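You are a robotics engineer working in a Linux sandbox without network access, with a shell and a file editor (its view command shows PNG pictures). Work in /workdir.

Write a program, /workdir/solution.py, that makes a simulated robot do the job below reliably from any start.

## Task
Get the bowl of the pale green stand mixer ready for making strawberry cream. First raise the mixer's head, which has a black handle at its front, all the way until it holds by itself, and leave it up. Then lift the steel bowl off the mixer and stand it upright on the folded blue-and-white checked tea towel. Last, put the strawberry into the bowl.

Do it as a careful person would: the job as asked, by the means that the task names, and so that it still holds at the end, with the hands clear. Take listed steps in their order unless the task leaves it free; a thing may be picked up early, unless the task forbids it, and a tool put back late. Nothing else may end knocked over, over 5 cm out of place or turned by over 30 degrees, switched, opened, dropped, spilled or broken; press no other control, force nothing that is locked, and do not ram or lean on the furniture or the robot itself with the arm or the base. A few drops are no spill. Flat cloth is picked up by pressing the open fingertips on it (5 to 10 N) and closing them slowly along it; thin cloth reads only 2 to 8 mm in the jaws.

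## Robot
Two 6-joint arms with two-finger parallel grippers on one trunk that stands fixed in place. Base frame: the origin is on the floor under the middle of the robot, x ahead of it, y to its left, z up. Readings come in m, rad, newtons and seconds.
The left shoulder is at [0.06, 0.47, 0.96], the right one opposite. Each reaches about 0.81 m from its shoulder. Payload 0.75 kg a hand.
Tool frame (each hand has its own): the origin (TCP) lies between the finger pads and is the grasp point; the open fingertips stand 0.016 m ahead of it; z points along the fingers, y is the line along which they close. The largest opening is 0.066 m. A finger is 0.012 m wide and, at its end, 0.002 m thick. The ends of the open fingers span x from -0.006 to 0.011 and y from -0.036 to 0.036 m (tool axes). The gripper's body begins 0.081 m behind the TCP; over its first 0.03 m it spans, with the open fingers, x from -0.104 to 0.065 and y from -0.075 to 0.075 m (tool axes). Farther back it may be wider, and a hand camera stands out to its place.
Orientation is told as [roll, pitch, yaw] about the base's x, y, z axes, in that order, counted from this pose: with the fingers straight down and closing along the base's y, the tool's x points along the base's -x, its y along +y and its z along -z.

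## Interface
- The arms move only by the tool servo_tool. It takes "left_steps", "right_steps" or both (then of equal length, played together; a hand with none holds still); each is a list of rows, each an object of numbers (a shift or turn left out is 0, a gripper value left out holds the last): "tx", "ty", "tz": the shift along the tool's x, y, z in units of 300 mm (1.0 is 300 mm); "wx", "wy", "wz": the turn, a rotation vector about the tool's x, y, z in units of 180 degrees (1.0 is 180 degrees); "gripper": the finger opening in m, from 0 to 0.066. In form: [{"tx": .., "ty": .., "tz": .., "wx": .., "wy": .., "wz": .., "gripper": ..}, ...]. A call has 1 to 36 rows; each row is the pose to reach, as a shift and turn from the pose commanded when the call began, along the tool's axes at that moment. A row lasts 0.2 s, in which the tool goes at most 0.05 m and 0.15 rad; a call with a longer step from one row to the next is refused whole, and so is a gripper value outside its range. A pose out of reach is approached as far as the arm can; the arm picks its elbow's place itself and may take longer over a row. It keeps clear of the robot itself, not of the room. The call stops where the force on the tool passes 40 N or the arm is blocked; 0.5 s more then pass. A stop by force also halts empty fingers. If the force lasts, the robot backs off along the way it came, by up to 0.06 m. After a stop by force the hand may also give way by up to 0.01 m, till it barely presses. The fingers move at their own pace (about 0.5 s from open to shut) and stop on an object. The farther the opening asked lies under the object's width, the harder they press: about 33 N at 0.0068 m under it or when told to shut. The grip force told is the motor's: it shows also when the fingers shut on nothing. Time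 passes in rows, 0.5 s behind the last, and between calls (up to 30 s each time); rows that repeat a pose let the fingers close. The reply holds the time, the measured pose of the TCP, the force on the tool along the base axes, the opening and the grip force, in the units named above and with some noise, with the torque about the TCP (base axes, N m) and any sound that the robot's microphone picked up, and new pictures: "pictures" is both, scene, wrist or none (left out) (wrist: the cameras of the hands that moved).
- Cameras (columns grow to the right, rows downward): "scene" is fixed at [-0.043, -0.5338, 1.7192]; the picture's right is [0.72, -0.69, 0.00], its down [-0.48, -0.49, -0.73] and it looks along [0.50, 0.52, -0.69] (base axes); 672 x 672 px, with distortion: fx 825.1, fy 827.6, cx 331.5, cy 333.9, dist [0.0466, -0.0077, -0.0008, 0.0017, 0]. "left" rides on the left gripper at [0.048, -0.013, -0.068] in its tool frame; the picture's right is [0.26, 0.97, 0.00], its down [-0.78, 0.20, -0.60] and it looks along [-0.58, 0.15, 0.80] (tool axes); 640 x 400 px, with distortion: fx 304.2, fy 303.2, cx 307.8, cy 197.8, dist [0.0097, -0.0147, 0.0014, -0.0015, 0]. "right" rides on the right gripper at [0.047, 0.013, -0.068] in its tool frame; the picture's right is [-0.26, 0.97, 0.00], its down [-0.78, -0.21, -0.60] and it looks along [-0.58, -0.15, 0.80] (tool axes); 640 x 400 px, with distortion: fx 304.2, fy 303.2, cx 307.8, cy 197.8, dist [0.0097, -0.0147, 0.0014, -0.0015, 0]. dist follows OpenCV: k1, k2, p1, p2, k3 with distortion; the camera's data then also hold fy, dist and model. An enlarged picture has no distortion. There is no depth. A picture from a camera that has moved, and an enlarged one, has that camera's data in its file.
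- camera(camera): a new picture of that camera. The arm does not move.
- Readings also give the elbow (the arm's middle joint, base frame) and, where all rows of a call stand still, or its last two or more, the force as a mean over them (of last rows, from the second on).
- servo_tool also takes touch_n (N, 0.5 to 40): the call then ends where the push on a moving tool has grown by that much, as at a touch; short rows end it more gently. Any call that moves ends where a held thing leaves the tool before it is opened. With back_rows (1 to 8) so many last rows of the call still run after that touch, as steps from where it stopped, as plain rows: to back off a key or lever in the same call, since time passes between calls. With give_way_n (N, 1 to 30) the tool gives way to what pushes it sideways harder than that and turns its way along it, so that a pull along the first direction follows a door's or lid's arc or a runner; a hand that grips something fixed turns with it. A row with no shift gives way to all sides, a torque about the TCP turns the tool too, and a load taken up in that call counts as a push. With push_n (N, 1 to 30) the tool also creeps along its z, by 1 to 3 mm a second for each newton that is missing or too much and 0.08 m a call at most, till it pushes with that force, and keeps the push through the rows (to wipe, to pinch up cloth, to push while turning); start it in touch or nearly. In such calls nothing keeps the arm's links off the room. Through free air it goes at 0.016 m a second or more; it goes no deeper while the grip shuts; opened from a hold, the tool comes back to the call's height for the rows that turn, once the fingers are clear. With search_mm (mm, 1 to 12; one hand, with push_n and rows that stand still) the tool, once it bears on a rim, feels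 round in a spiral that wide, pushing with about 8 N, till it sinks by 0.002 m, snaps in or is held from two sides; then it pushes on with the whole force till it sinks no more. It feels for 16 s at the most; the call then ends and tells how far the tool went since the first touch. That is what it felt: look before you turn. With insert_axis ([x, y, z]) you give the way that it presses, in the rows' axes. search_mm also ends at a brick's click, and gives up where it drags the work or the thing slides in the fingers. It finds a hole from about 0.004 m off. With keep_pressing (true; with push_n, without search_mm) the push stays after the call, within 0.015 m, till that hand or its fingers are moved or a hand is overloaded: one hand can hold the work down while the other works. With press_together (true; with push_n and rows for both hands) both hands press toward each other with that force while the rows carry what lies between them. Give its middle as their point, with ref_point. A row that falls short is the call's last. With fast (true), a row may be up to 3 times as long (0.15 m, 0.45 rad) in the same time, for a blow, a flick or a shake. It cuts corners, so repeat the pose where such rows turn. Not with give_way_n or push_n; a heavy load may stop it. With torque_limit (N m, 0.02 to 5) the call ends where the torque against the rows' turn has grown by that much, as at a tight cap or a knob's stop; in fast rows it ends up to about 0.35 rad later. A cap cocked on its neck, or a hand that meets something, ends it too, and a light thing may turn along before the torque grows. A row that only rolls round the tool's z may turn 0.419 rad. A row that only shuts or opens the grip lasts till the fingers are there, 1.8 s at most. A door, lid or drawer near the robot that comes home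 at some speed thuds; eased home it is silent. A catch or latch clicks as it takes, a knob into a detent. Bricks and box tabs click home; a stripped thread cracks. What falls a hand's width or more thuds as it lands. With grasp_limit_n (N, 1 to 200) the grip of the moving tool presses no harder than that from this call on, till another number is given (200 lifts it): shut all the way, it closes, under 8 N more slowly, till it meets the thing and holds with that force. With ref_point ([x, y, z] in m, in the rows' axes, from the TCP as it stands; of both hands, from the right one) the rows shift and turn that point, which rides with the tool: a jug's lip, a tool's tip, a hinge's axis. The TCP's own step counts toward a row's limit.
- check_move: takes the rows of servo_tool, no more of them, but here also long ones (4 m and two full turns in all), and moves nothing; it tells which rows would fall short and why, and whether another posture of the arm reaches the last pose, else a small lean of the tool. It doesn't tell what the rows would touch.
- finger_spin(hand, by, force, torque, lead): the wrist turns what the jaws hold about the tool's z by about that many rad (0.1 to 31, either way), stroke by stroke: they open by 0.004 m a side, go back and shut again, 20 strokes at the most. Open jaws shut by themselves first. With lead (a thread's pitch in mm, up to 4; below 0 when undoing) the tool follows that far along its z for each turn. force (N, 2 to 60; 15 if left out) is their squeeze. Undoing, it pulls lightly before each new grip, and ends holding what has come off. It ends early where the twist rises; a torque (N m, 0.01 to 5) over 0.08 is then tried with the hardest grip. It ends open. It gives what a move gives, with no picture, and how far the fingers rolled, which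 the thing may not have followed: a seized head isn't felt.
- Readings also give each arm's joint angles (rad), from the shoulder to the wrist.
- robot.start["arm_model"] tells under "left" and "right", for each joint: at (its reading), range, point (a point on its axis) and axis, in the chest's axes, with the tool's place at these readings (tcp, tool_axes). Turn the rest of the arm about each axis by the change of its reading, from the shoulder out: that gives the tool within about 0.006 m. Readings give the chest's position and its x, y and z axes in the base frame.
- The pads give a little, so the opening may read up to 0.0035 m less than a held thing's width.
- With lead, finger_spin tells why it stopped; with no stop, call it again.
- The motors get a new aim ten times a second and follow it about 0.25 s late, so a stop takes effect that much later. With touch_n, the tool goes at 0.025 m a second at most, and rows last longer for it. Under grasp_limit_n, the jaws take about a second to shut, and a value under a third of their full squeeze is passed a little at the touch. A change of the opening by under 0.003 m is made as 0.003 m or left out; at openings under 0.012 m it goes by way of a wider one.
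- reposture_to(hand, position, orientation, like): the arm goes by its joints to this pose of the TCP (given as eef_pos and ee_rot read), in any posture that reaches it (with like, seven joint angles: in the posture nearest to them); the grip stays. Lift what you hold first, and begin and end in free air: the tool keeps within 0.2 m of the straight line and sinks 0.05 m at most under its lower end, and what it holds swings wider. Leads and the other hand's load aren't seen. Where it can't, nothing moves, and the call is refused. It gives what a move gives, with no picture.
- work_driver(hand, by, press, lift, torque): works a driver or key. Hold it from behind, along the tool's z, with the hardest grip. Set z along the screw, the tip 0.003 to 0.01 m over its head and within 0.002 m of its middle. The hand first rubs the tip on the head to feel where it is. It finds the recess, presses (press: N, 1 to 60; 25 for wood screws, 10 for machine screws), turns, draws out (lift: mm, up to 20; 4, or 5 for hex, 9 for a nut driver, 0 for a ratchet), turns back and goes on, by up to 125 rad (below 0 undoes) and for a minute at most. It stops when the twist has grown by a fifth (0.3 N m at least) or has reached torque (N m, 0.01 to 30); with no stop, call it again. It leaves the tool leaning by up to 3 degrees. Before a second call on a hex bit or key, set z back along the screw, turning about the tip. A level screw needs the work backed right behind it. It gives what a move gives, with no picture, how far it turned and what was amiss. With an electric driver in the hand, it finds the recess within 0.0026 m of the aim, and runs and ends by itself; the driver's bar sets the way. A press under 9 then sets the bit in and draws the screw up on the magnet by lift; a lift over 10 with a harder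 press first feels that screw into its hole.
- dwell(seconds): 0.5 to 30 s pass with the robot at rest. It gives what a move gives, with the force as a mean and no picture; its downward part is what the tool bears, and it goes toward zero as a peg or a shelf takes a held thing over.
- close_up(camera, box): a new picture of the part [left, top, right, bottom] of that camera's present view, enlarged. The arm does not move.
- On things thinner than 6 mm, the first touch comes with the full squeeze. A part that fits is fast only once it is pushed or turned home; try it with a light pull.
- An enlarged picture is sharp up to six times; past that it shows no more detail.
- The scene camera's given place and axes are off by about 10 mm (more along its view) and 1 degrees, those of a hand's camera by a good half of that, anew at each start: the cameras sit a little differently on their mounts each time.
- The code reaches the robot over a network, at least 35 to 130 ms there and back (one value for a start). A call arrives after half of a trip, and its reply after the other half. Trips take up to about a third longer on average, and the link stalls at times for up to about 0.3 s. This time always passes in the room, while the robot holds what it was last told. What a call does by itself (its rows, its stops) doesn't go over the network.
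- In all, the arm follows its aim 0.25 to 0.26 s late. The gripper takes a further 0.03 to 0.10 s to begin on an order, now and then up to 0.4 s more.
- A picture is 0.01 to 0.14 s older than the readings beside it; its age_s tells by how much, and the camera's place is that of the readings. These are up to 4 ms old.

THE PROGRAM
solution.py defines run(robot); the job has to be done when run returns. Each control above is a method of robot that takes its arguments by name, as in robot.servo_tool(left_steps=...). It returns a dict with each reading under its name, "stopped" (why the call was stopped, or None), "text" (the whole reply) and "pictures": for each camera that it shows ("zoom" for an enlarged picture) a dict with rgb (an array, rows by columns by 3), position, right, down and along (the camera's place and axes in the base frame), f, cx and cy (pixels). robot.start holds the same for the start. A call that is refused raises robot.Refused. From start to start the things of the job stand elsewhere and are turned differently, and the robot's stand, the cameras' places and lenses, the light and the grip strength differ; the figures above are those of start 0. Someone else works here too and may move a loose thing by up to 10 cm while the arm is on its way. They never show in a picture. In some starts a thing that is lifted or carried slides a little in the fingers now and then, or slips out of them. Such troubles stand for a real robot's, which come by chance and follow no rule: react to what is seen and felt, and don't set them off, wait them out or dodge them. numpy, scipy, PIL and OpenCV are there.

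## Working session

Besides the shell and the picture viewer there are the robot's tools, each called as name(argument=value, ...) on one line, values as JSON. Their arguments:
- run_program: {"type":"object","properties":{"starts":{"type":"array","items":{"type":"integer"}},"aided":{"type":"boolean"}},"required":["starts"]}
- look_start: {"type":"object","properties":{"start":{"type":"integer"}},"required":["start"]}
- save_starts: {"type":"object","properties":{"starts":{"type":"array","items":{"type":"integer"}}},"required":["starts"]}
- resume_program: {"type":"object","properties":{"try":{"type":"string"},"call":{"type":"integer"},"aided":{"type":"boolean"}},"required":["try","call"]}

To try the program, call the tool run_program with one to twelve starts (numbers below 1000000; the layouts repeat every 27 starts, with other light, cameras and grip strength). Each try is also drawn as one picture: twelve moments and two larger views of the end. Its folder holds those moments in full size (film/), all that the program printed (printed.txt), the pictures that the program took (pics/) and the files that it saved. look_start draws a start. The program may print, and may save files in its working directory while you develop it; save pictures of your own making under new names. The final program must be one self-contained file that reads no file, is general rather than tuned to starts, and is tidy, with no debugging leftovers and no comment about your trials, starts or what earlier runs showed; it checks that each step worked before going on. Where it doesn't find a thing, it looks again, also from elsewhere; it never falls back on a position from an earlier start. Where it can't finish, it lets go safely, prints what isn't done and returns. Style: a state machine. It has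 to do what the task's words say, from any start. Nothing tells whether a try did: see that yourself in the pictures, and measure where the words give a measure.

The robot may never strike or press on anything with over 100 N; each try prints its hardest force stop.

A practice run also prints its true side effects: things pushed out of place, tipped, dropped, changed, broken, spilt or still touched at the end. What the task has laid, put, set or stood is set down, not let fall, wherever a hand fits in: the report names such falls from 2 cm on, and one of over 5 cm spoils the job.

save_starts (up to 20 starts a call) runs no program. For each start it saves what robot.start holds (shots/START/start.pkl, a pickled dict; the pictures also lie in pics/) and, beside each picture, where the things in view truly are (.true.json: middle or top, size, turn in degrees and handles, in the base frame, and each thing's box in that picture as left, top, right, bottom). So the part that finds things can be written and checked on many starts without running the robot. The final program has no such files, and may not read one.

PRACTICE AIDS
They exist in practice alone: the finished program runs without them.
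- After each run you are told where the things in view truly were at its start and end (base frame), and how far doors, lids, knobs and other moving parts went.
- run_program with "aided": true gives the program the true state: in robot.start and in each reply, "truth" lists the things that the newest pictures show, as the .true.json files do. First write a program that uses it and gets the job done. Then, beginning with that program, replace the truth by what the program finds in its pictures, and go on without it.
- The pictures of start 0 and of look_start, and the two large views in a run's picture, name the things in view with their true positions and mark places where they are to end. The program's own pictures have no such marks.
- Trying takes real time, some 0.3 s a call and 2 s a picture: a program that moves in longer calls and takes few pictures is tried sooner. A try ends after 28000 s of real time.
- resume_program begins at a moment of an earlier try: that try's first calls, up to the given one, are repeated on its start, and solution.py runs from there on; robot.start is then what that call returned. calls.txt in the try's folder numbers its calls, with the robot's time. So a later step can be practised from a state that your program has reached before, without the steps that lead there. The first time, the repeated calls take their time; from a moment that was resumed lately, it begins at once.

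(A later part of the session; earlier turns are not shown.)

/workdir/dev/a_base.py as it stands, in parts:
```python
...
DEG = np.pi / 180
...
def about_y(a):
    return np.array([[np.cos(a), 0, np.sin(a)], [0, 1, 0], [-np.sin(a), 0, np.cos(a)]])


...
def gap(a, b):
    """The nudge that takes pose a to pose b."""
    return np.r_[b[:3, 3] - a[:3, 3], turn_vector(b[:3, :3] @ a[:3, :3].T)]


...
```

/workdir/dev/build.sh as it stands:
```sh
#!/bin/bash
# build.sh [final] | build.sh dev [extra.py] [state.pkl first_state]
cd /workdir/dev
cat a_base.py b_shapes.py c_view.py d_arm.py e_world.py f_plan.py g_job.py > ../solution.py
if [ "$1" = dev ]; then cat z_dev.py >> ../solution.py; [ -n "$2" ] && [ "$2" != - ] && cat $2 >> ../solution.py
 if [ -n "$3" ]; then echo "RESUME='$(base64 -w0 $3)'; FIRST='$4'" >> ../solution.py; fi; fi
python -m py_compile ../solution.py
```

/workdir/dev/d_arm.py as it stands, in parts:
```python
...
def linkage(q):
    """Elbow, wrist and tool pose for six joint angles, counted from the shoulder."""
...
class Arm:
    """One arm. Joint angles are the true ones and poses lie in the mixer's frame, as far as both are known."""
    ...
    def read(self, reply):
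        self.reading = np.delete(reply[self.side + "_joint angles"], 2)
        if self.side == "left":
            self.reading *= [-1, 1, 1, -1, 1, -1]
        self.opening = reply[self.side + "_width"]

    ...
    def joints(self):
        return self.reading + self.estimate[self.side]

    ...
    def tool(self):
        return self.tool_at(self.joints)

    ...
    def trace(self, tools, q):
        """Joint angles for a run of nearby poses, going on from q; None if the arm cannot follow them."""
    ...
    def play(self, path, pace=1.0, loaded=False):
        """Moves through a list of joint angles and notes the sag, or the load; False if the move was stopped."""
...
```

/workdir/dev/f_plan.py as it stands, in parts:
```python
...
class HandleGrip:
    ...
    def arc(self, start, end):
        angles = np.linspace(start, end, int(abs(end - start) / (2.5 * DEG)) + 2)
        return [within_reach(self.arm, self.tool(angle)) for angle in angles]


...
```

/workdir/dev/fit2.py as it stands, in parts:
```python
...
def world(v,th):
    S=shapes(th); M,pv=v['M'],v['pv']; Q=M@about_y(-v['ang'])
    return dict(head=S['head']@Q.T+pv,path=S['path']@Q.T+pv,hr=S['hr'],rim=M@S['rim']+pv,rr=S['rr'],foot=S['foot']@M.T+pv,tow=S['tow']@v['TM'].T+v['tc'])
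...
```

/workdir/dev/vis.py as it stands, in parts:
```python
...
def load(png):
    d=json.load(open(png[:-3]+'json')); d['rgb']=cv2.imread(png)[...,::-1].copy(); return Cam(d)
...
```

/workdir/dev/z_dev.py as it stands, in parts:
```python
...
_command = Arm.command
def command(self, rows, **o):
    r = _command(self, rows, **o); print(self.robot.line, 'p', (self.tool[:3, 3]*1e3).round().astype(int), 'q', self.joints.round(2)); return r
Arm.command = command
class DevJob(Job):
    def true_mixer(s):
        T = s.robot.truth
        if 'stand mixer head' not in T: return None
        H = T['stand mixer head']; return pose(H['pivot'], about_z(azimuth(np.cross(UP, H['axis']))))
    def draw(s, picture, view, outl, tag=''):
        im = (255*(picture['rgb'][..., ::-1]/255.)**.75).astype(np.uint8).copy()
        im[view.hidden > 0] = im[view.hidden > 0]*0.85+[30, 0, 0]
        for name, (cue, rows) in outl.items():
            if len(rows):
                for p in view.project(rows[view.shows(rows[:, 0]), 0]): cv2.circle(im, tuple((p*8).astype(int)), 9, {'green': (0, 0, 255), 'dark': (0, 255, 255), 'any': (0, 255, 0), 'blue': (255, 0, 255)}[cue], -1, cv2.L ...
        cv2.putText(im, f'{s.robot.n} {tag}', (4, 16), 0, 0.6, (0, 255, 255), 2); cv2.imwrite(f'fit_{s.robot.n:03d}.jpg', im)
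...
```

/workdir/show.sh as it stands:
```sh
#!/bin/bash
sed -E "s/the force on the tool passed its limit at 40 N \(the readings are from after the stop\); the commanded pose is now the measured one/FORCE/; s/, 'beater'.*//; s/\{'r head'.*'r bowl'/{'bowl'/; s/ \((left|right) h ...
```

```bash
cd /workdir && ./show.sh 009_start1 220; echo; ./show.sh 009_start11 220; echo; ./show.sh 009_start2 220
```

```text
== find_mixer call 0 cpu 0 {'bowl': (None, [0.658, 0.18, 0.866], 0), ' towel': (None, [0.42, 0.3, 0.758], 0), 'wberry': (None, [0.474, -0.026, 0.768], 0)}
== grasp_handle call 0 cpu 3 {'bowl': (None, [0.658, 0.18, 0.866], 0), ' towel': (None, [0.42, 0.3, 0.758], 0), 'wberry': (None, [0.474, -0.026, 0.768], 0)}
   #1 t=5 l rows=11 F=[-11.0, 9.3, -5.7] w=0.0659 g=0.1 p [ 224 -167  124] q [-0.68  0.05  1.56  0.04  0.74 -1.14]
  look#2 left True head:72/82 handle:19/39 rim:39/40 foot:4/11 shift [  9.4 -12.4  10.9] [ 1.8 -1.1 -1.6] |z| 1.3 mixer err [-1. -8. -0.  5.]
   #3 t=10 l rows=18 F=[-10.1, 17.9, 0.6] w=0.0659 g=0.1 p [ 317 -115   52] q [-1.04  0.79  1.1  -1.49 -1.33 -0.32]
  look#4 left True head:115/155 handle:34/39 rim:58/60 foot:0/3 shift [-4.3 -6.9 -5. ] [0.2 1.3 1.7] |z| 1.7 mixer err [ 8. -9. -3. -0.]
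   #5 t=12 l rows=4 F=[-15.1, 18.5, 0.6] w=0.0659 g=0.0 p [310 -71  56] q [-0.95  0.87  0.94 -1.49 -1.23 -0.25]
  look#6 left True head:123/151 handle:23/40 rim:45/50 foot:1/3 shift [-0.2 -0.3  0.4] [0.1 0.  0.2] |z| 0.6 mixer err [ 8. -8. -3. -1.]
   #7 t=14 l rows=3 F=[-11.2, 15.5, 1.2] w=0.04 g=0.1 p [309 -70  56] q [-0.95  0.87  0.94 -1.48 -1.23 -0.26]
   #8 t=15 l rows=2 F=[-15.1, 18.0, 0.6] w=0.04 g=0.1 p [304 -58  56] q [-0.93  0.88  0.92 -1.48 -1.2  -0.25]
   #9 t=16 l rows=3 F=[-18.6, 20.4, -0.4] w=0.04 g=0.1 p [297 -29  56] q [-0.88  0.95  0.79 -1.49 -1.15 -0.18]
   #10 t=17 l rows=3 F=[-18.0, 20.0, 0.6] w=0.0107 g=33.4 p [297 -29  56] q [-0.88  0.95  0.79 -1.49 -1.15 -0.18]
== raise_head call 10 cpu 4 {'bowl': (None, [0.658, 0.18, 0.866], 0), ' towel': (None, [0.42, 0.3, 0.758], 0), 'wberry': (None, [0.474, -0.026, 0.768], 0)
   #11 t=19 l rows=6 F=[4.8, -4.8, 0.7] w=0.0107 g=33.1 ['stopped in row 6: FORCE'] p [296 -29  55] q [-0.88  0.92  0.8  -1.56 -1.12 -0.23]
angle -0.02876363900685709
   #12 t=21 l rows=7 F=[5.1, -5.4, -0.1] w=0.0107 g=33.1 ['stopped in row 7: FORCE'] p [296 -29  57] q [-0.88  0.92  0.81 -1.55 -1.12 -0.23]
angle 0.3360748875013569
   #13 t=23 l rows=6 F=[4.6, -3.8, -0.1] w=0.0107 g=33.3 ['stopped in row 6: FORCE'] p [296 -29  57] q [-0.88  0.92  0.82 -1.54 -1.12 -0.24]
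angle 0.3596035511866401
   #14 t=25 l rows=6 F=[4.4, -2.6, -0.5] w=0.0107 g=33.2 ['stopped in row 6: FORCE'] p [296 -29  55] q [-0.88  0.92  0.82 -1.56 -1.12 -0.24]
angle -0.0697400851888573
   #15 t=27 l rows=7 F=[5.2, -5.2, -0.5] w=0.0107 g=33.4 ['stopped in row 7: FORCE'] p [295 -29  57] q [-0.88  0.92  0.82 -1.54 -1.13 -0.24]
angle 0.3513167499763529
   #16 t=29 l rows=6 F=[3.5, -2.1, -0.7] w=0.0107 g=32.7 ['stopped in row 6: FORCE'] p [296 -30  56] q [-0.88  0.91  0.83 -1.55 -1.12 -0.25]
angle 0.10581823044960008
   #17 t=31 l rows=6 F=[4.3, -3.7, -0.3] w=0.0107 g=33.4 ['stopped in row 6: FORCE'] p [295 -29  56] q [-0.88  0.91  0.83 -1.55 -1.12 -0.24]
angle 0.2355922188932884
   #18 t=32 l rows=6 F=[5.8, -4.4, -0.6] w=0.0107 g=33.1 ['stopped in row 6: FORCE'] p [295 -30  58] q [-0.88  0.91  0.83 -1.54 -1.12 -0.24]
angle 0.4575254946763279
   #19 t=34 l rows=6 F=[5.1, -4.9, 0.6] w=0.0107 g=33.3 ['stopped in row 6: FORCE'] p [295 -30  56] q [-0.88  0.91  0.83 -1.55 -1.12 -0.25]
angle 0.2606506651913472
   #20 t=36 l rows=6 F=[6.0, -5.6, 1.0] w=0.0107 g=33.0 ['stopped in row 6: FORCE'] p [295 -30  55] q [-0.88  0.91  0.83 -1.55 -1.12 -0.24]
angle 0.03405338279489384
   #21 t=38 l rows=6 F=[6.2, -6.7, 0.2] w=0.0107 g=32.9 ['stopped in row 6: FORCE'] p [294 -30  57] q [-0.88  0.91  0.84 -1.52 -1.13 -0.25]
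angle 0.4530131089347927
   #22 t=40 l rows=6 F=[5.2, -3.7, 0.9] w=0.0107 g=33.0 ['stopped in row 6: FORCE'] p [293 -29  58] q [-0.87  0.9   0.84 -1.53 -1.12 -0.24]
angle 0.6367629657515321
   #23 t=42 l rows=6 F=[6.0, -8.0, 0.5] w=0.0107 g=32.8 ['stopped in row 6: FORCE'] p [293 -30  57] q [-0.87  0.9   0.84 -1.54 -1.12 -0.25]
angle 0.4524368575732294
   #24 t=43 l rows=6 F=[6.3, -4.4, 0.4] w=0.0107 g=33.1 ['stopped in row 6: FORCE'] p [293 -30  57] q [-0.87  0.9   0.84 -1.54 -1.12 -0.25]
angle 0.48705780011141586
== release_handle call 24 cpu 4 {'bowl': (None, [0.658, 0.18, 0.866], 0), ' towel': (None, [0.42, 0.3, 0.758], 0), 'wberry': (None, [0.474, -0.026, 0.768], 0)
   #25 t=44 l rows=1 F=[22.6, -22.4, -1.0] w=0.0104 g=32.8 p [293 -30  56] q [-0.87  0.9   0.86 -1.52 -1.12 -0.26]
   #26 t=46 l rows=3 F=[3.2, -1.8, -4.3] w=0.0244 g=0.1 p [292 -31  57] q [-0.88  0.9   0.86 -1.52 -1.13 -0.26]
   #27 t=48 l rows=7 F=[13.3, -19.6, -3.0] w=0.0244 g=0.1 p [ 315 -122   80] q [-1.04  0.74  1.11 -1.48 -1.31 -0.31]
   #28 t=49 l rows=3 F=[9.9, -15.9, -3.2] w=0.0659 g=0.1 p [ 314 -122   82] q [-1.04  0.74  1.11 -1.48 -1.31 -0.31]
== check_head call 28 cpu 4 {'bowl': (None, [0.658, 0.18, 0.866], 0), ' towel': (None, [0.42, 0.3, 0.758], 0), 'wberry': (None, [0.474, -0.026, 0.768], 0)
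seen angle 1.9543567525636927

== find_mixer call 0 cpu 0 {'bowl': (None, [0.663, -0.126, 0.866], 0), ' towel': (None, [0.58, 0.127, 0.758], 0), 'wberry': (None, [0.421, -0.133, 0.768], 0)}
== grasp_handle call 0 cpu 3 {'bowl': (None, [0.663, -0.126, 0.866], 0), ' towel': (None, [0.58, 0.127, 0.758], 0), 'wberry': (None, [0.421, -0.133, 0.768], 0)}
   #1 t=5 r rows=11 F=[2.4, -1.5, 6.2] w=0.066 g=0.1 p [449  21 121] q [-0.    0.12  1.59  1.02  1.24  0.06]
  look#2 right True head:85/104 handle:24/40 rim:43/48 foot:2/15 shift [ 3.1 21.   7.4] [ 0.7  2.4 -1.5] |z| 1.6 mixer err [10. -3. -1. -9.]
   #3 t=12 r rows=28 F=[3.4, 1.7, 6.1] w=0.066 g=0.0 p [389 -22  53] q [ 0.49  0.14  2.21  0.   -0.78 -1.57]
  look#4 right True head:68/72 handle:32/40 rim:5/5 foot:0/0 shift [ 3.3 -1.2 -2.8] [-0.3  0.  -0.3] |z| 1.1 mixer err [13. -2. -1. -8.]
   #5 t=14 r rows=4 F=[-12.7, -7.8, 0.7] w=0.066 g=0.1 p [346 -15  56] q [ 0.5   0.26  2.03  0.01 -0.72 -1.58]
  look#6 right True head:37/52 handle:26/37 rim:4/4 foot:0/0 shift [-0.1 -0.2 -0.2] [0.  0.1 0. ] |z| 0.3 mixer err [13. -2. -0. -8.]
   #7 t=15 r rows=3 F=[-12.2, -7.9, 1.1] w=0.0399 g=0.1 p [344 -14  55] q [ 0.5   0.26  2.02  0.01 -0.72 -1.58]
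   #8 t=16 r rows=2 F=[-12.9, -7.1, 1.5] w=0.0399 g=0.0 p [331  -8  56] q [ 0.49  0.3   1.96 -0.   -0.68 -1.57]
   #9 t=17 r rows=4 F=[-14.8, -7.2, 0.7] w=0.0399 g=0.1 p [302   1  56] q [ 0.49  0.38  1.83 -0.   -0.64 -1.57]
   #10 t=19 r rows=3 F=[-14.8, -8.2, 1.0] w=0.0083 g=24.0 p [301   2  55] q [ 0.5   0.38  1.83  0.01 -0.64 -1.58]
== raise_head call 10 cpu 4 {'bowl': (None, [0.663, -0.126, 0.866], 0), ' towel': (None, [0.58, 0.127, 0.758], 0), 'wberry': (None, [0.421, -0.133, 0.768], 0)
   #11 t=20 r rows=5 F=[-8.8, -7.5, -14.8] w=0.0073 g=24.3 p [286   2  87] q [ 0.5   0.38  1.74  0.   -0.57 -1.56]
angle 6.424654277464252
   #12 t=22 r rows=5 F=[-18.3, -11.4, -10.4] w=0.0069 g=23.7 p [267   2 133] q [ 0.51  0.39  1.61  0.   -0.53 -1.54]
angle 16.12240601735988
   #13 t=23 r rows=4 F=[-21.4, -13.9, -11.7] w=0.0066 g=23.2 p [239   1 178] q [ 0.52  0.44  1.41  0.   -0.46 -1.53]
angle 26.285667018586803
   #14 t=25 r rows=5 F=[-26.2, -16.5, -14.9] w=0.0063 g=24.2 p [205   1 219] q [ 0.53  0.55  1.13 -0.01 -0.36 -1.5 ]
angle 36.47114930405176
   #15 t=27 r rows=9 F=[23.4, 15.6, 9.0] w=0.0059 g=24.4 ['stopped in row 8: FORCE'] p [172   0 247] q [ 0.55  0.72  0.78  0.03 -0.25 -1.52]
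angle 44.75569308925532
   #16 t=28 r rows=7 F=[17.6, 10.3, 8.4] w=0.0059 g=23.8 ['stopped in row 4: FORCE'] p [169   0 248] q [ 0.55  0.74  0.75  0.02 -0.23 -1.51]
angle 45.23240990919998
   #17 t=29 r rows=6 F=[25.6, 18.4, 10.9] w=0.0059 g=23.7 ['stopped in row 4: FORCE'] p [167   1 249] q [ 0.55  0.75  0.72  0.02 -0.22 -1.5 ]
angle 45.684544059591985
== release_handle call 17 cpu 4 {'bowl': (None, [0.663, -0.126, 0.866], 0), ' towel': (None, [0.58, 0.127, 0.758], 0), 'wberry': (None, [0.421, -0.133, 0.768], 0)
   #18 t=30 r rows=1 F=[27.9, 19.0, 9.7] w=0.0059 g=23.9 p [168   0 249] q [ 0.55  0.75  0.72  0.   -0.23 -1.49]
   #19 t=32 r rows=3 F=[3.5, 2.2, 2.8] w=0.0241 g=0.0 p [168   0 249] q [ 0.55  0.75  0.72  0.   -0.23 -1.49]
   #20 t=35 r rows=10 F=[20.3, 13.0, 2.7] w=0.0241 g=0.1 p [253 -21 242] q [ 0.55  0.37  1.39  0.02 -0.51 -1.51]
   #21 t=37 r rows=3 F=[-1.1, -0.5, -0.2] w=0.0653 g=0.0 p [253 -22 242] q [ 0.55  0.37  1.39  0.02 -0.51 -1.5 ]
== check_head call 21 cpu 4 {'bowl': (None, [0.663, -0.126, 0.866], 0), ' towel': (None, [0.58, 0.127, 0.758], 0), 'wberry': (None, [0.421, -0.133, 0.768], 0)
seen angle 43.35350320553294

== find_mixer call 0 cpu 0 {'bowl': (None, [0.593, -0.197, 0.866], 0), ' towel': (None, [0.509, 0.057, 0.758], 0), 'wberry': (None, [0.381, -0.081, 0.768], 0)}
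== grasp_handle call 0 cpu 3 {'bowl': (None, [0.593, -0.197, 0.866], 0), ' towel': (None, [0.509, 0.057, 0.758], 0), 'wberry': (None, [0.381, -0.081, 0.768], 0)}
   #1 t=5 r rows=9 F=[1.7, 0.2, 6.4] w=0.0659 g=0.0 p [439  13 136] q [-0.01 -0.12  1.66  0.57  1.36 -0.68]
  look#2 right True head:134/148 handle:17/40 rim:57/57 foot:8/11 shift [ 4.2 13.8 -5.2] [ 2.5 -1.2  0.9] |z| 1.2 mixer err [ 2. -4. -2.  5.]
   #3 t=10 r rows=18 F=[12.1, 4.9, -4.4] w=0.0659 g=0.1 p [387 -27  56] q [ 0.43 -0.14  2.57  0.02 -0.87 -1.6 ]
  look#4 right True head:54/59 handle:26/31 rim:6/9 foot:0/3 shift [ 2.2 -5.8  0.1] [-0.6  0.6  1.5] |z| 1.6 mixer err [ 6. -2. -2. -1.]
   #5 t=11 r rows=4 F=[-11.1, -2.2, 1.3] w=0.0659 g=0.0 p [346 -15  53] q [ 0.44  0.    2.41 -0.01 -0.84 -1.56]
   #6 t=12 r rows=1 F=[-9.2, -7.0, 2.9] w=0.0659 g=0.1 p [343 -15  56] q [ 0.44  0.01  2.41  0.   -0.85 -1.57]
  look#7 right True head:30/57 handle:26/37 rim:3/7 foot:0/0 shift [-0.2 -0.2 -0.8] [-0.   0.1  0. ] |z| 0.6 mixer err [ 7. -1. -1. -1.]
   #8 t=14 r rows=3 F=[-6.6, -3.9, 3.8] w=0.0402 g=0.1 p [343 -16  57] q [ 0.45  0.01  2.4   0.01 -0.86 -1.57]
   #9 t=14 r rows=1 F=[-12.3, -3.2, 0.8] w=0.0402 g=0.1 p [331 -12  53] q [ 0.44  0.05  2.35  0.   -0.83 -1.57]
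   #10 t=15 r rows=1 F=[-10.2, -2.5, -0.6] w=0.0402 g=0.1 p [329  -9  53] q [ 0.44  0.05  2.35 -0.01 -0.81 -1.57]
   #11 t=16 r rows=1 F=[11.7, 3.6, -4.5] w=0.0402 g=0.0 p [329 -11  56] q [ 0.45  0.05  2.35  0.01 -0.83 -1.58]
   #12 t=17 r rows=4 F=[-12.1, -4.4, 0.3] w=0.0402 g=0.0 p [303  -1  55] q [ 0.44  0.12  2.25  0.   -0.8  -1.58]
   #13 t=19 r rows=3 F=[-12.5, -5.0, 2.2] w=0.0101 g=24.4 p [302  -1  55] q [ 0.44  0.12  2.24 -0.   -0.8  -1.57]
== raise_head call 13 cpu 4 {'bowl': (None, [0.593, -0.197, 0.866], 0), ' towel': (None, [0.509, 0.057, 0.758], 0), 'wberry': (None, [0.381, -0.081, 0.768], 0)
   #14 t=20 r rows=5 F=[-7.5, -4.9, -15.9] w=0.0078 g=23.7 p [288   0  93] q [ 0.45  0.08  2.15  0.   -0.68 -1.55]
angle 7.577072944771111
   #15 t=22 r rows=4 F=[-4.4, -5.0, -15.9] w=0.0074 g=23.9 p [267   0 139] q [ 0.46  0.07  2.03  0.   -0.62 -1.54]
angle 17.045766592930622
   #16 t=23 r rows=5 F=[-17.9, -9.9, -8.8] w=0.0074 g=23.9 p [239   0 183] q [ 0.48  0.11  1.86 -0.01 -0.53 -1.51]
angle 27.11207073121594
   #17 t=24 r rows=4 F=[-17.9, -10.3, -12.0] w=0.0074 g=24.0 p [204   1 221] q [ 0.5   0.19  1.65  0.01 -0.47 -1.52]
angle 36.9744603538122
   #18 t=26 r rows=5 F=[-19.8, -11.8, -13.2] w=0.007 g=24.3 p [162   0 255] q [ 0.51  0.31  1.4   0.   -0.39 -1.5 ]
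angle 47.094245692474274
   #19 t=28 r rows=3 F=[0.2, 0.4, 2.0] w=0.0066 g=24.0 ['stopped in row 3: FORCE'] p [141   1 266] q [ 0.52  0.39  1.25  0.01 -0.33 -1.5 ]
angle 51.75273882683941
== release_handle call 19 cpu 4 {'bowl': (None, [0.593, -0.197, 0.866], 0), ' towel': (None, [0.509, 0.057, 0.758], 0), 'wberry': (None, [0.381, -0.081, 0.768], 0)
   #20 t=28 r rows=1 F=[2.8, 1.1, -0.5] w=0.0066 g=24.1 p [141   1 265] q [ 0.52  0.39  1.25  0.01 -0.33 -1.5 ]
   #21 t=30 r rows=3 F=[7.7, 2.8, 3.2] w=0.0246 g=0.0 p [141   1 267] q [ 0.52  0.39  1.25  0.02 -0.34 -1.5 ]
   #22 t=32 r rows=7 F=[14.0, 9.1, 3.9] w=0.0246 g=0.2 p [227 -23 266] q [ 0.52  0.09  1.69 -0.02 -0.48 -1.48]
   #23 t=33 r rows=3 F=[14.1, 9.2, 2.1] w=0.0659 g=0.1 p [227 -24 265] q [ 0.52  0.09  1.69 -0.02 -0.49 -1.48]
== check_head call 23 cpu 4 {'bowl': (None, [0.593, -0.197, 0.866], 0), ' towel': (None, [0.509, 0.057, 0.758], 0), 'wberry': (None, [0.381, -0.081, 0.768], 0)
seen angle 50.2341539677576
```

```bash
cd /workdir && ls runs/009_start1 runs/009_start1/film; cat dev/e2.py; cat runs/005_start11/printed.txt | cut -c1-220 | head -60; python -c "
import pickle
d=pickle.load(open('shots/1/start.pkl','rb'));print(d['arm_model']['left']); print(d['text'])"
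```

```text
runs/009_start1:
calls.txt
film
film.png
fit_002.jpg
fit_004.jpg
fit_006.jpg
pics
printed.txt
solution.py
state_000_find_mixer.pkl
state_000_grasp_handle.pkl
state_010_raise_head.pkl
state_024_release_handle.pkl
state_028_check_head.pkl
state_029_end.pkl

runs/009_start1/film:
00_0s.png
01_5s.png
02_12s.png
03_17s.png
04_23s.png
05_29s.png
06_29s.png
07_34s.png
08_40s.png
09_46s.png
10_49s.png
11_49s.png
def run(robot):
    T=truth(robot.start); H=T['stand mixer head']; h=np.array(H['handles'][0]); pv=np.array(H['pivot'])
    u=unit((h-pv)*[1,1,0]); ax=np.cross(u,UP)
    a=Arm(robot,'right')
    R=inplane('right',h,0,ax,-1); z=R[:,2]
    g=h-z*0.004+ax*0.012*np.sign(ax@(SH['right']-h))
    a.joint(g-z*0.14+UP*0.03,R,tag='pre')
    a.line(g-z*0.06+UP*0.005,R,tag='pre2',pictures='wrist')
    a.line(g+UP*0.005,R,step=0.01,tag='in',pictures='wrist')
    a.still(grip=0.0,tag='grip')
    p0=a.p; prev=0
    def pose(t):
        p=pv+rv(ax*np.radians(t))@(p0-pv); return p,inplane('right',p,np.radians(17*min(1,t/50)),ax,-1)
    for ang in (8,16,24,32,38,42,46,48,50,52,54,56,58):
        c0,R0=pose(prev); n=int(np.ceil((ang-prev)/2))
        P=[pose(t) for t in np.linspace(prev,ang,n+1)[1:]]
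        P=[(a.p+p-c0,R@R0.T@a.R) for p,R in P]
        r=a.play(P+[P[-1]]*2,tag=f'ang{ang}',pictures='wrist'); prev=ang
        d=a.p-pv; now=truth(r)['stand mixer head']['now']
        print('     read angle',np.degrees(np.arctan2(d[2],d@u)-np.arctan2((p0-pv)[2],(p0-pv)@u)).round(1),'radius',np.hypot(d[2],d@u).round(4),'true',now, 'pitch',np.degrees(np.arcsin(a.R[2,2])).round(1))
        if now>49.8: break
    a.still(grip=0.025,tag='open',pictures='both')
    a.line(a.p-a.R[:,2]*0.1+UP*0.03,tag='back',pictures='both')
    robot.dwell(seconds=5)
pre        t=4.8 p=[ 0.4497 -0.2432  1.072 ] err=[ 1.2 -1.   4. ] rot=[ 0.  -0.3 -0.2] F=[1.9 0.3 8. ] M=[-0.13  0.44 -0.06] w=0.066 g=0.1 q=[ 0.55 -0.12  2.4   0.07 -0.7  -1.63]
pre2       t=6.0 p=[ 0.5139 -0.2028  1.0358] err=[-4.6  0.7 -7.2] rot=[-0.8  0.6  0.2] F=[-11.3  -6.6   3.3] M=[-0.2   0.43 -0.03] w=0.066 g=0.0 q=[ 0.55  0.17  2.16  0.06 -0.74 -1.62]
in         t=8.0 p=[ 0.5715 -0.1737  1.0446] err=[0.5 0.7 1.6] rot=[ 0.3 -0.3  0.1] F=[-14.6  -6.4   0.6] M=[ 0.26 -0.39 -0.08] w=0.066 g=0.0 q=[ 0.53  0.33  1.9   0.04 -0.66 -1.61]
grip       t=9.6 p=[ 0.573  -0.1729  1.0333] err=[  1.5   0.8 -11.3] rot=[-1.   1.2  0.3] F=[-9.8 -3.8  0.5] M=[ 0.23 -0.45 -0.18] w=0.0109 g=24.0 q=[ 0.53  0.34  1.89  0.04 -0.65 -1.6 ]
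ang8       t=11.3 p=[ 0.5815 -0.1667  1.0509] err=[  1.4  -0.9 -24. ] rot=[-2.   1.7 -0.3] F=[-15.2  -7.3 -16. ] M=[-0.01 -0.41 -0.07] w=0.0109 g=23.9 q=[ 0.54  0.34  1.83  0.05 -0.58 -1.61]
     read angle 3.6 radius 0.3002 true 4.2 pitch -0.9
ang16      t=13.1 p=[ 0.5931 -0.155   1.0931] err=[0.4 0.5 2.4] rot=[ 0.5 -0.1  0. ] F=[-10.8  -3.6 -14.1] M=[ 0.2  -0.39 -0.12] w=0.0109 g=24.5 q=[ 0.54  0.33  1.72  0.05 -0.52 -1.6 ]
     read angle 12.3 radius 0.2972 true 12.7 pitch 2.1
ang24      t=14.9 p=[ 0.6061 -0.1419  1.131 ] err=[-2.  -1.9  0.7] rot=[ 0.   0.7 -0.1] F=[-15.4  -8.1 -14.1] M=[ 0.23 -0.31 -0.04] w=0.0109 g=23.7 q=[ 0.55  0.35  1.59  0.06 -0.44 -1.59]
     read angle 20.5 radius 0.2973 true 20.7 pitch 4.2
ang32      t=16.6 p=[ 0.6242 -0.1242  1.1663] err=[-0.4 -0.8  1.4] rot=[-0.1  0.   0.1] F=[-20.1 -13.6 -17. ] M=[ 0.08 -0.32 -0.02] w=0.0109 g=23.9 q=[ 0.56  0.4   1.41  0.06 -0.36 -1.59]
     read angle 28.8 radius 0.2962 true 29.0 pitch 6.9
ang38      t=18.2 p=[ 0.6397 -0.1089  1.1896] err=[-0.5 -0.7  0.4] rot=[ 0.2  0.  -0. ] F=[-23.8 -13.9 -17.9] M=[ 0.11 -0.37  0.03] w=0.0109 g=23.2 q=[ 0.56  0.47  1.24  0.07 -0.3  -1.59]
     read angle 35.0 radius 0.2954 true 35.0 pitch 9.0
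ang42      t=19.6 p=[ 0.652  -0.0967  1.205 ] err=[0.8 0.7 1.5] rot=[ 0.2 -0.1 -0.1] F=[-27.2 -15.6 -19.8] M=[ 0.18 -0.31 -0.09] w=0.0109 g=24.6 q=[ 0.57  0.53  1.1   0.1  -0.25 -1.61]
     read angle 39.5 radius 0.2948 true 39.3 pitch 10.6
ang46      t=20.9 p=[ 0.6646 -0.0852  1.2182] err=[ 0.4 -0.7  0.5] rot=[-0.1  0.1  0.1] F=[10.9  7.5  5.9] M=[-0.18  0.47 -0.04] w=0.0109 g=23.7 q=[ 0.57  0.61  0.94  0.09 -0.18 -1.6 ]
       ['stopped in row 4 (right hand): the force on the tool passed its limit at 40 N (the readings are from after the stop); the commanded pose is now the me']
     read angle 43.7 radius 0.2944 true 43.4 pitch 11.8
ang48      t=22.1 p=[ 0.6699 -0.0804  1.2227] err=[-1.  -1.5 -1.4] rot=[-0.2  0.3 -0.2] F=[-31.2 -16.6 -12.6] M=[ 0.18 -0.41  0.06] w=0.0109 g=23.8 q=[ 0.57  0.65  0.86  0.13 -0.15 -1.64]
     read angle 45.4 radius 0.2939 true 44.9 pitch 12.1
ang50      t=23.3 p=[ 0.6763 -0.0748  1.2284] err=[-0.1 -0.9  0.1] rot=[0.  0.2 0.2] F=[-34.  -12.8 -10.8] M=[ 0.21 -0.28 -0.11] w=0.0109 g=23.8 q=[ 0.57  0.7   0.75  0.14 -0.11 -1.65]
     read angle 47.4 radius 0.2939 true 46.8 pitch 12.6
ang52      t=24.5 p=[ 0.6841 -0.0684  1.2342] err=[ 1.2 -0.2  0.5] rot=[ 0.  -0.3  0.1] F=[-30.1   2.8  -0.1] M=[ 0.28 -0.2  -0.25] w=0.0109 g=24.2 q=[ 0.57  0.78  0.6   0.36 -0.03 -1.87]
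     read angle 49.6 radius 0.2935 true 49.6 pitch 12.9
ang54      t=25.4 p=[ 0.685  -0.0683  1.234 ] err=[-5.8 -6.6 -5.1] rot=[-0.   0.1 -0.2] F=[-33.2   2.4   1.7] M=[ 0.25 -0.34 -0.18] w=0.0109 g=23.6 q=[ 0.57  0.78  0.58  0.42 -0.03 -1.93]
       ['right hand out of reach, approached as far as the arm can: row 1 (row 1: the arm is stretched; short by 0.01 m and 0.0 rad)']
     read angle 49.7 radius 0.293 true 50.0 pitch 12.8
open       t=27.7 p=[ 0.6855 -0.0675  1.2325] err=[ 0.5  0.8 -1.5] rot=[-0.2  0.   0.1] F=[15.1 -3.2 -1.3] M=[-0.23  0.41  0.22] w=0.0248 g=0.1 q=[ 0.57  0.79  0.58  0.43 -0.02 -1.94]
back       t=29.2 p=[ 0.6071 -0.1141  1.2299] err=[  4.    5.7 -10.7] rot=[-0.4  0.6  0. ] F=[20.1 10.6  4.2] M=[-0.33  0.38  0.03] w=0.0248 g=0.0 q=[ 0.58  0.35  1.33  0.05 -0.32 -1.56]
{'at': [-0.00192, -0.33563, 0.0, 1.58424, 0.0014, 1.90084, -0.00349], 'range': [[-3.05433, 3.05433], [-1.81514, 1.22173], [0.0, 0.0], [0.03491, 3.10669], [-3.05433, 3.05433], [-1.8326, 2.19911], [-3.05433, 3.05433]], 'point': [[0.06, 0.47, -0.048], [0.06, 0.47, 0.0], [0.06, 0.47, 0.0], [0.0174, 0.4699, 0.3029], [0.2072, 0.4703, 0.3662], [0.302, 0.4705, 0.3978], [0.3012, 0.4703, 0.2931]], 'axis': [[0.0, 0.0, -1.0], [-0.0019, 1.0, 0.0], [0.0, 0.0, 0.0], [-0.0019, 1.0, 0.0], [-0.9486, -0.0018, -0.3165], [-0.0015, 1.0, -0.0013], [0.0079, 0.0013, 1.0]], 'slides': [False, False, False, False, False, False, False], 'tcp': [0.3005, 0.4702, 0.1981], 'tool_axes': [[-1.0, 0.0012, 0.0071], [0.0011, 1.0, -0.0013], [-0.0071, -0.0013, -1.0]]}
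t: 0.0
left_eef_pos: [0.3006, 0.4703, 1.1581]
left_ee_rot: [-0.002, 0.007, -0.001]
left_wrist_force: [-0.7, -0.6, -1.4]
left_moment: [-0.04, -0.01, 0.0]
left_width: 0.0659
left_grasp_force: 0.0
left_joint angles: [-0.002, -0.335, 0.0, 1.585, 0.002, 1.901, -0.003]
left_elbow: [0.0169, 0.47, 1.2629]
right_eef_pos: [0.3007, -0.4701, 1.1581]
right_ee_rot: [-0.002, 0.007, 0.003]
right_wrist_force: [0.0, -0.3, -1.1]
right_moment: [0.03, -0.01, 0.02]
right_width: 0.0659
right_grasp_force: 0.0
right_joint angles: [0.0, -0.335, 0.0, 1.583, -0.002, 1.901, -0.003]
right_elbow: [0.0181, -0.4701, 1.263]
chest position: [-0.0002, -0.0, 0.96]
chest axes: [[1.0, 0.0, 0.0], [0.0, 1.0, 0.0], [0.0, 0.0, 1.0]]
```

```bash
cd /workdir/dev && python - <<'E'
import re
s=open('z_dev.py').read()
s=s.replace("""    r = _command(self, rows, **o); print(self.robot.line, 'p', (self.tool[:3, 3]*1e3).round().astype(int), 'q', self.joints.round(2)); return r
""","""    r = _command(self, rows, **o); print(self.robot.line, 'p', (self.tool[:3, 3]*1e3).round().astype(int), 'q', self.joints.round(2)); return r
def torques(arm, r):
    q = arm.reading; T = linkage(q)[2]
    J = np.column_stack([gap(T, linkage(q + d)[2]) for d in np.eye(6)*1e-5])*1e5
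    return -J.T @ np.r_[r[arm.side + '_wrist_force'], r[arm.side + '_moment']]
_follow = Arm.follow
VERBOSE = False
def follow(self, aims, pace):
    ok = _follow(self, aims, pace)
    if VERBOSE: print('      lead', ((self.aim - self.reading)*1e3).round().astype(int), 'tau', torques(self, self.robot.last).round(2))
    return ok
Arm.follow = follow
""")
open('z_dev.py','w').write(s)
E
cat > x1.py <<'E'
VERBOSE = True
def raise_head(self):
    grip, arm = self.hold, self.hold.arm
    polar = lambda p: np.arctan2(p[2], p[0])
    zero = polar(arm.tool[:3, 3]) - self.world.angle
    angle = 0
    for k in range(16):
        grip.point = about_y(angle) @ arm.tool[:3, 3]
        path = arm.trace(grip.arc(angle, angle + 2 * DEG), arm.joints)
        arm.play(path[1:], 0.2, loaded=True)
        angle = polar(arm.tool[:3, 3]) - zero
        print('angle', angle / DEG)
    return None
DevJob.raise_head = raise_head
E
./build.sh dev x1.py ../runs/009_start1/state_010_raise_head.pkl raise_head
```

```text
(no output)
```

resume_program(try="009_start1", call=10, aided=true)

```text
start 1: the program ran to its end; ended at 47 s after 16 calls; force stops 12, the hardest at 40 N; side effects: mixer head is still touched; mixer head was not taken as far as it goes; picture: runs/010_start1/film.png
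truly, at the start (base frame, m): stand mixer head middle [0.64, 0.261, 1.036], turned to -0.0 degrees (shut 0.0, open 50.0); mixer bowl middle [0.658, 0.18, 0.866], turned 0.0 degrees; folded tea towel middle [0.42, 0.3, 0.758], turned 0.0 degrees; hulled strawberry middle [0.474, -0.026, 0.768], turned -145.0 degrees
truly, at the end (base frame, m): stand mixer head middle [0.64, 0.261, 1.037], turned to 0.7 degrees (shut 0.0, open 50.0); mixer bowl middle [0.658, 0.18, 0.866], turned 0.0 degrees; folded tea towel middle [0.42, 0.3, 0.758], turned 0.0 degrees; hulled strawberry middle [0.474, -0.026, 0.768], turned -145.0 degrees; stand mixer beater middle [0.64, 0.179, 0.884], turned to 0.0 degrees (shut 0.0, open 180.0); stand mixer speed dial middle [0.713, 0.336, 1.039], turned to 0.0 degrees (shut 0.0, open 120.0); stand mixer middle [0.64, 0.25, 0.862], turned 0.0 degrees; dining table middle [0.75, 0.248, 0.375], turned 3.0 degrees
truly, parts that move: stand mixer head turns from 0 (shut) to 50 (open) degrees: -0 at the start, -0 to 0.9 on the way, 0.7 at the end; stand mixer beater turns from 0 (shut) to 180 (open) degrees: 0 at the start, 0 to 0 on the way, 0 at the end; stand mixer speed dial turns from 0 (shut) to 120 (open) degrees: 0 at the start, 0 to 0 on the way, 0 at the end
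[ 1.33  0.33  1.26 -0.6  -1.7   0.  ]
angle 0.44995224804825845
   #20 t=35 l rows=9 F=[6.5, -6.9, 0.8] w=0.0107 g=33.3 ['stopped in row 9 (left hand): the force on the tool passed its limit at 40 N (the readings are from after the stop); the commanded pose is now the measured one'] p [297 -29  58] q [-0.88  0.93  0.8  -1.53 -1.13 -0.2 ]
      lead [0 0 0 0 0 0] tau [ 1.38 -0.19  0.85 -0.41 -1.58  0.  ]
angle 0.40560943646317643
   #21 t=37 l rows=9 F=[5.1, -6.6, 1.2] w=0.0107 g=33.1 ['stopped in row 9 (left hand): the force on the tool passed its limit at 40 N (the readings are from after the stop); the commanded pose is now the measured one'] p [297 -29  58] q [-0.88  0.93  0.8  -1.52 -1.13 -0.21]
      lead [0 0 0 0 0 0] tau [ 1.76  0.16  0.93 -0.45 -1.45  0.  ]
angle 0.5022399453784164
   #22 t=40 l rows=9 F=[5.9, -5.9, 2.4] w=0.0107 g=33.0 ['stopped in row 9 (left hand): the force on the tool passed its limit at 40 N (the readings are from after the stop); the commanded pose is now the measured one'] p [297 -29  59] q [-0.88  0.93  0.81 -1.52 -1.13 -0.21]
      lead [0 0 0 0 0 0] tau [ 1.05  0.96  1.4  -0.66 -1.31  0.  ]
angle 0.6022989979019752
   #23 t=42 l rows=9 F=[22.3, -20.3, -18.2] w=0.0107 g=33.1 p [297 -30  59] q [-0.88  0.93  0.8  -1.52 -1.14 -0.2 ]
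      lead [  3 -87  -2  24 -17  -6] tau [  2.8  -14.4   -5.41   2.36  -5.47   0.  ]
angle 0.6202519271843991
   #24 t=43 l rows=2 F=[6.1, -6.3, 1.2] w=0.0107 g=33.4 ['stopped in row 2 (left hand): the force on the tool passed its limit at 40 N (the readings are from after the stop); the commanded pose is now the measured one'] p [296 -29  60] q [-0.88  0.93  0.8  -1.52 -1.14 -0.21]
      lead [0 0 0 0 0 0] tau [ 1.2   0.11  0.94 -0.45 -1.44  0.  ]
angle 0.8836829080192792
   #25 t=45 l rows=11 F=[6.5, -6.0, 0.9] w=0.0107 g=33.2 ['stopped in row 6 (left hand): the force on the tool passed its limit at 40 N (the readings are from after the stop); the commanded pose is now the measured one'] p [297 -29  59] q [-0.88  0.93  0.81 -1.52 -1.13 -0.21]
      lead [0 0 0 0 0 0] tau [ 0.87 -0.08  0.84 -0.4  -1.4   0.  ]
angle 0.676613351868691
   #26 t=47 l rows=11 F=[7.8, -8.9, 0.5] w=0.0107 g=32.4 ['stopped in row 7 (left hand): the force on the tool passed its limit at 40 N (the readings are from after the stop); the commanded pose is now the measured one'] p [296 -30  60] q [-0.88  0.93  0.81 -1.52 -1.13 -0.21]
      lead [0 0 0 0 0 0] tau [ 2.01 -0.59  0.85 -0.43 -2.03  0.  ]
angle 0.7816257241635524
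```

```bash
cd /workdir && ./show.sh 010_start1 200 | head -32; cat runs/010_start1/calls.txt | head -20 | cut -c1-200
```

```text
== raise_head call 10 cpu 0 {'bowl': (None, [0.658, 0.18, 0.866], 0), ' towel': (None, [0.42, 0.3, 0.758], 0), 'wberry': (None, [0.474, -0.026, 0.768], 0)
   #11 t=19 l rows=4 F=[14.1, -19.7, -3.8] w=0.0107 g=33.0 p [298 -29  55] q [-0.88  0.94  0.8  -1.51 -1.14 -0.2 ]
      lead [  4 -50  15  -2   1 -20] tau [ 5.66 -4.29 -0.12 -0.09 -4.53  0.  ]
angle -0.13957031054775354
   #12 t=20 l rows=3 F=[1.0, -1.4, -11.1] w=0.0107 g=32.9 p [298 -29  55] q [-0.88  0.94  0.79 -1.52 -1.14 -0.2 ]
      lead [  5 -64   2   5 -11 -11] tau [ 0.4  -7.51 -4.21  1.89 -0.69  0.  ]
angle -0.0515049856899514
   #13 t=21 l rows=2 F=[19.2, -24.3, -11.6] w=0.0107 g=32.9 p [298 -30  56] q [-0.88  0.94  0.79 -1.52 -1.14 -0.2 ]
      lead [  7 -75   1  15 -14  -8] tau [  6.28 -10.01  -2.78   1.12  -5.9    0.  ]
angle 0.06779091806411655
   #14 t=22 l rows=2 F=[8.0, -8.2, 1.9] w=0.0107 g=33.0 ['stopped in row 2: FORCE'] p [298 -30  57] q [-0.88  0.94  0.8  -1.52 -1.14 -0.2 ]
      lead [0 0 0 0 0 0] tau [ 1.52  0.4   1.36 -0.66 -1.86  0.  ]
angle 0.29853646140636625
   #15 t=24 l rows=9 F=[2.7, -2.1, -1.5] w=0.0107 g=33.0 ['stopped in row 7: FORCE'] p [297 -29  57] q [-0.88  0.94  0.8  -1.51 -1.14 -0.21]
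      lead [0 0 0 0 0 0] tau [ 0.14 -1.25 -0.4   0.17 -0.57  0.  ]
angle 0.21309789565736428
   #16 t=26 l rows=9 F=[8.3, -8.7, 1.8] w=0.0107 g=32.9 ['stopped in row 7: FORCE'] p [297 -29  56] q [-0.88  0.93  0.81 -1.52 -1.13 -0.21]
      lead [0 0 0 0 0 0] tau [ 1.7   0.3   1.38 -0.67 -1.96  0.  ]
angle 0.18331944299195804
   #17 t=28 l rows=9 F=[7.3, -6.3, 1.2] w=0.0107 g=32.5 ['stopped in row 9: FORCE'] p [297 -29  57] q [-0.88  0.93  0.81 -1.51 -1.13 -0.21]
      lead [0 0 0 0 0 0] tau [ 0.73  0.08  1.01 -0.48 -1.48  0.  ]
angle 0.2602134076661705
   #18 t=31 l rows=9 F=[6.1, -7.4, 0.8] w=0.0107 g=33.0 ['stopped in row 9: FORCE'] p [297 -29  56] q [-0.88  0.93  0.81 -1.52 -1.13 -0.21]
      lead [0 0 0 0 0 0] tau [ 1.82 -0.18  0.86 -0.43 -1.65  0.  ]
angle 0.16894833066740225
   #19 t=33 l rows=9 F=[7.5, -7.5, 1.7] w=0.0107 g=33.2 ['stopped in row 7: FORCE'] p [297 -29  58] q [-0.88  0.93  0.81 -1.52 -1.13 -0.21]
      lead [0 0 0 0 0 0] tau [ 1.33  0.33  1.26 -0.6  -1.7   0.  ]
angle 0.44995224804825845
   #20 t=35 l rows=9 F=[6.5, -6.9, 0.8] w=0.0107 g=33.3 ['stopped in row 9: FORCE'] p [297 -29  58] q [-0.88  0.93  0.8  -1.53 -1.13 -0.2 ]
      lead [0 0 0 0 0 0] tau [ 1.38 -0.19  0.85 -0.41 -1.58  0.  ]
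angle 0.40560943646317643
   #21 t=37 l rows=9 F=[5.1, -6.6, 1.2] w=0.0107 g=33.1 ['stopped in row 9: FORCE'] p [297 -29  58] q [-0.88  0.93  0.8  -1.52 -1.13 -0.21]
1 5.4 s servo_tool
2 5.5 s camera
3 10.1 s servo_tool
4 10.2 s camera
5 11.9 s servo_tool
6 12.0 s camera
7 13.5 s servo_tool
8 14.6 s servo_tool
9 15.8 s servo_tool
10 17.2 s servo_tool
11 18.8 s servo_tool
12 20.1 s servo_tool
13 21.1 s servo_tool
14 22.2 s servo_tool
15 24.1 s servo_tool
16 26.0 s servo_tool
17 28.3 s servo_tool
18 30.6 s servo_tool
19 32.6 s servo_tool
20 35.0 s servo_tool
```

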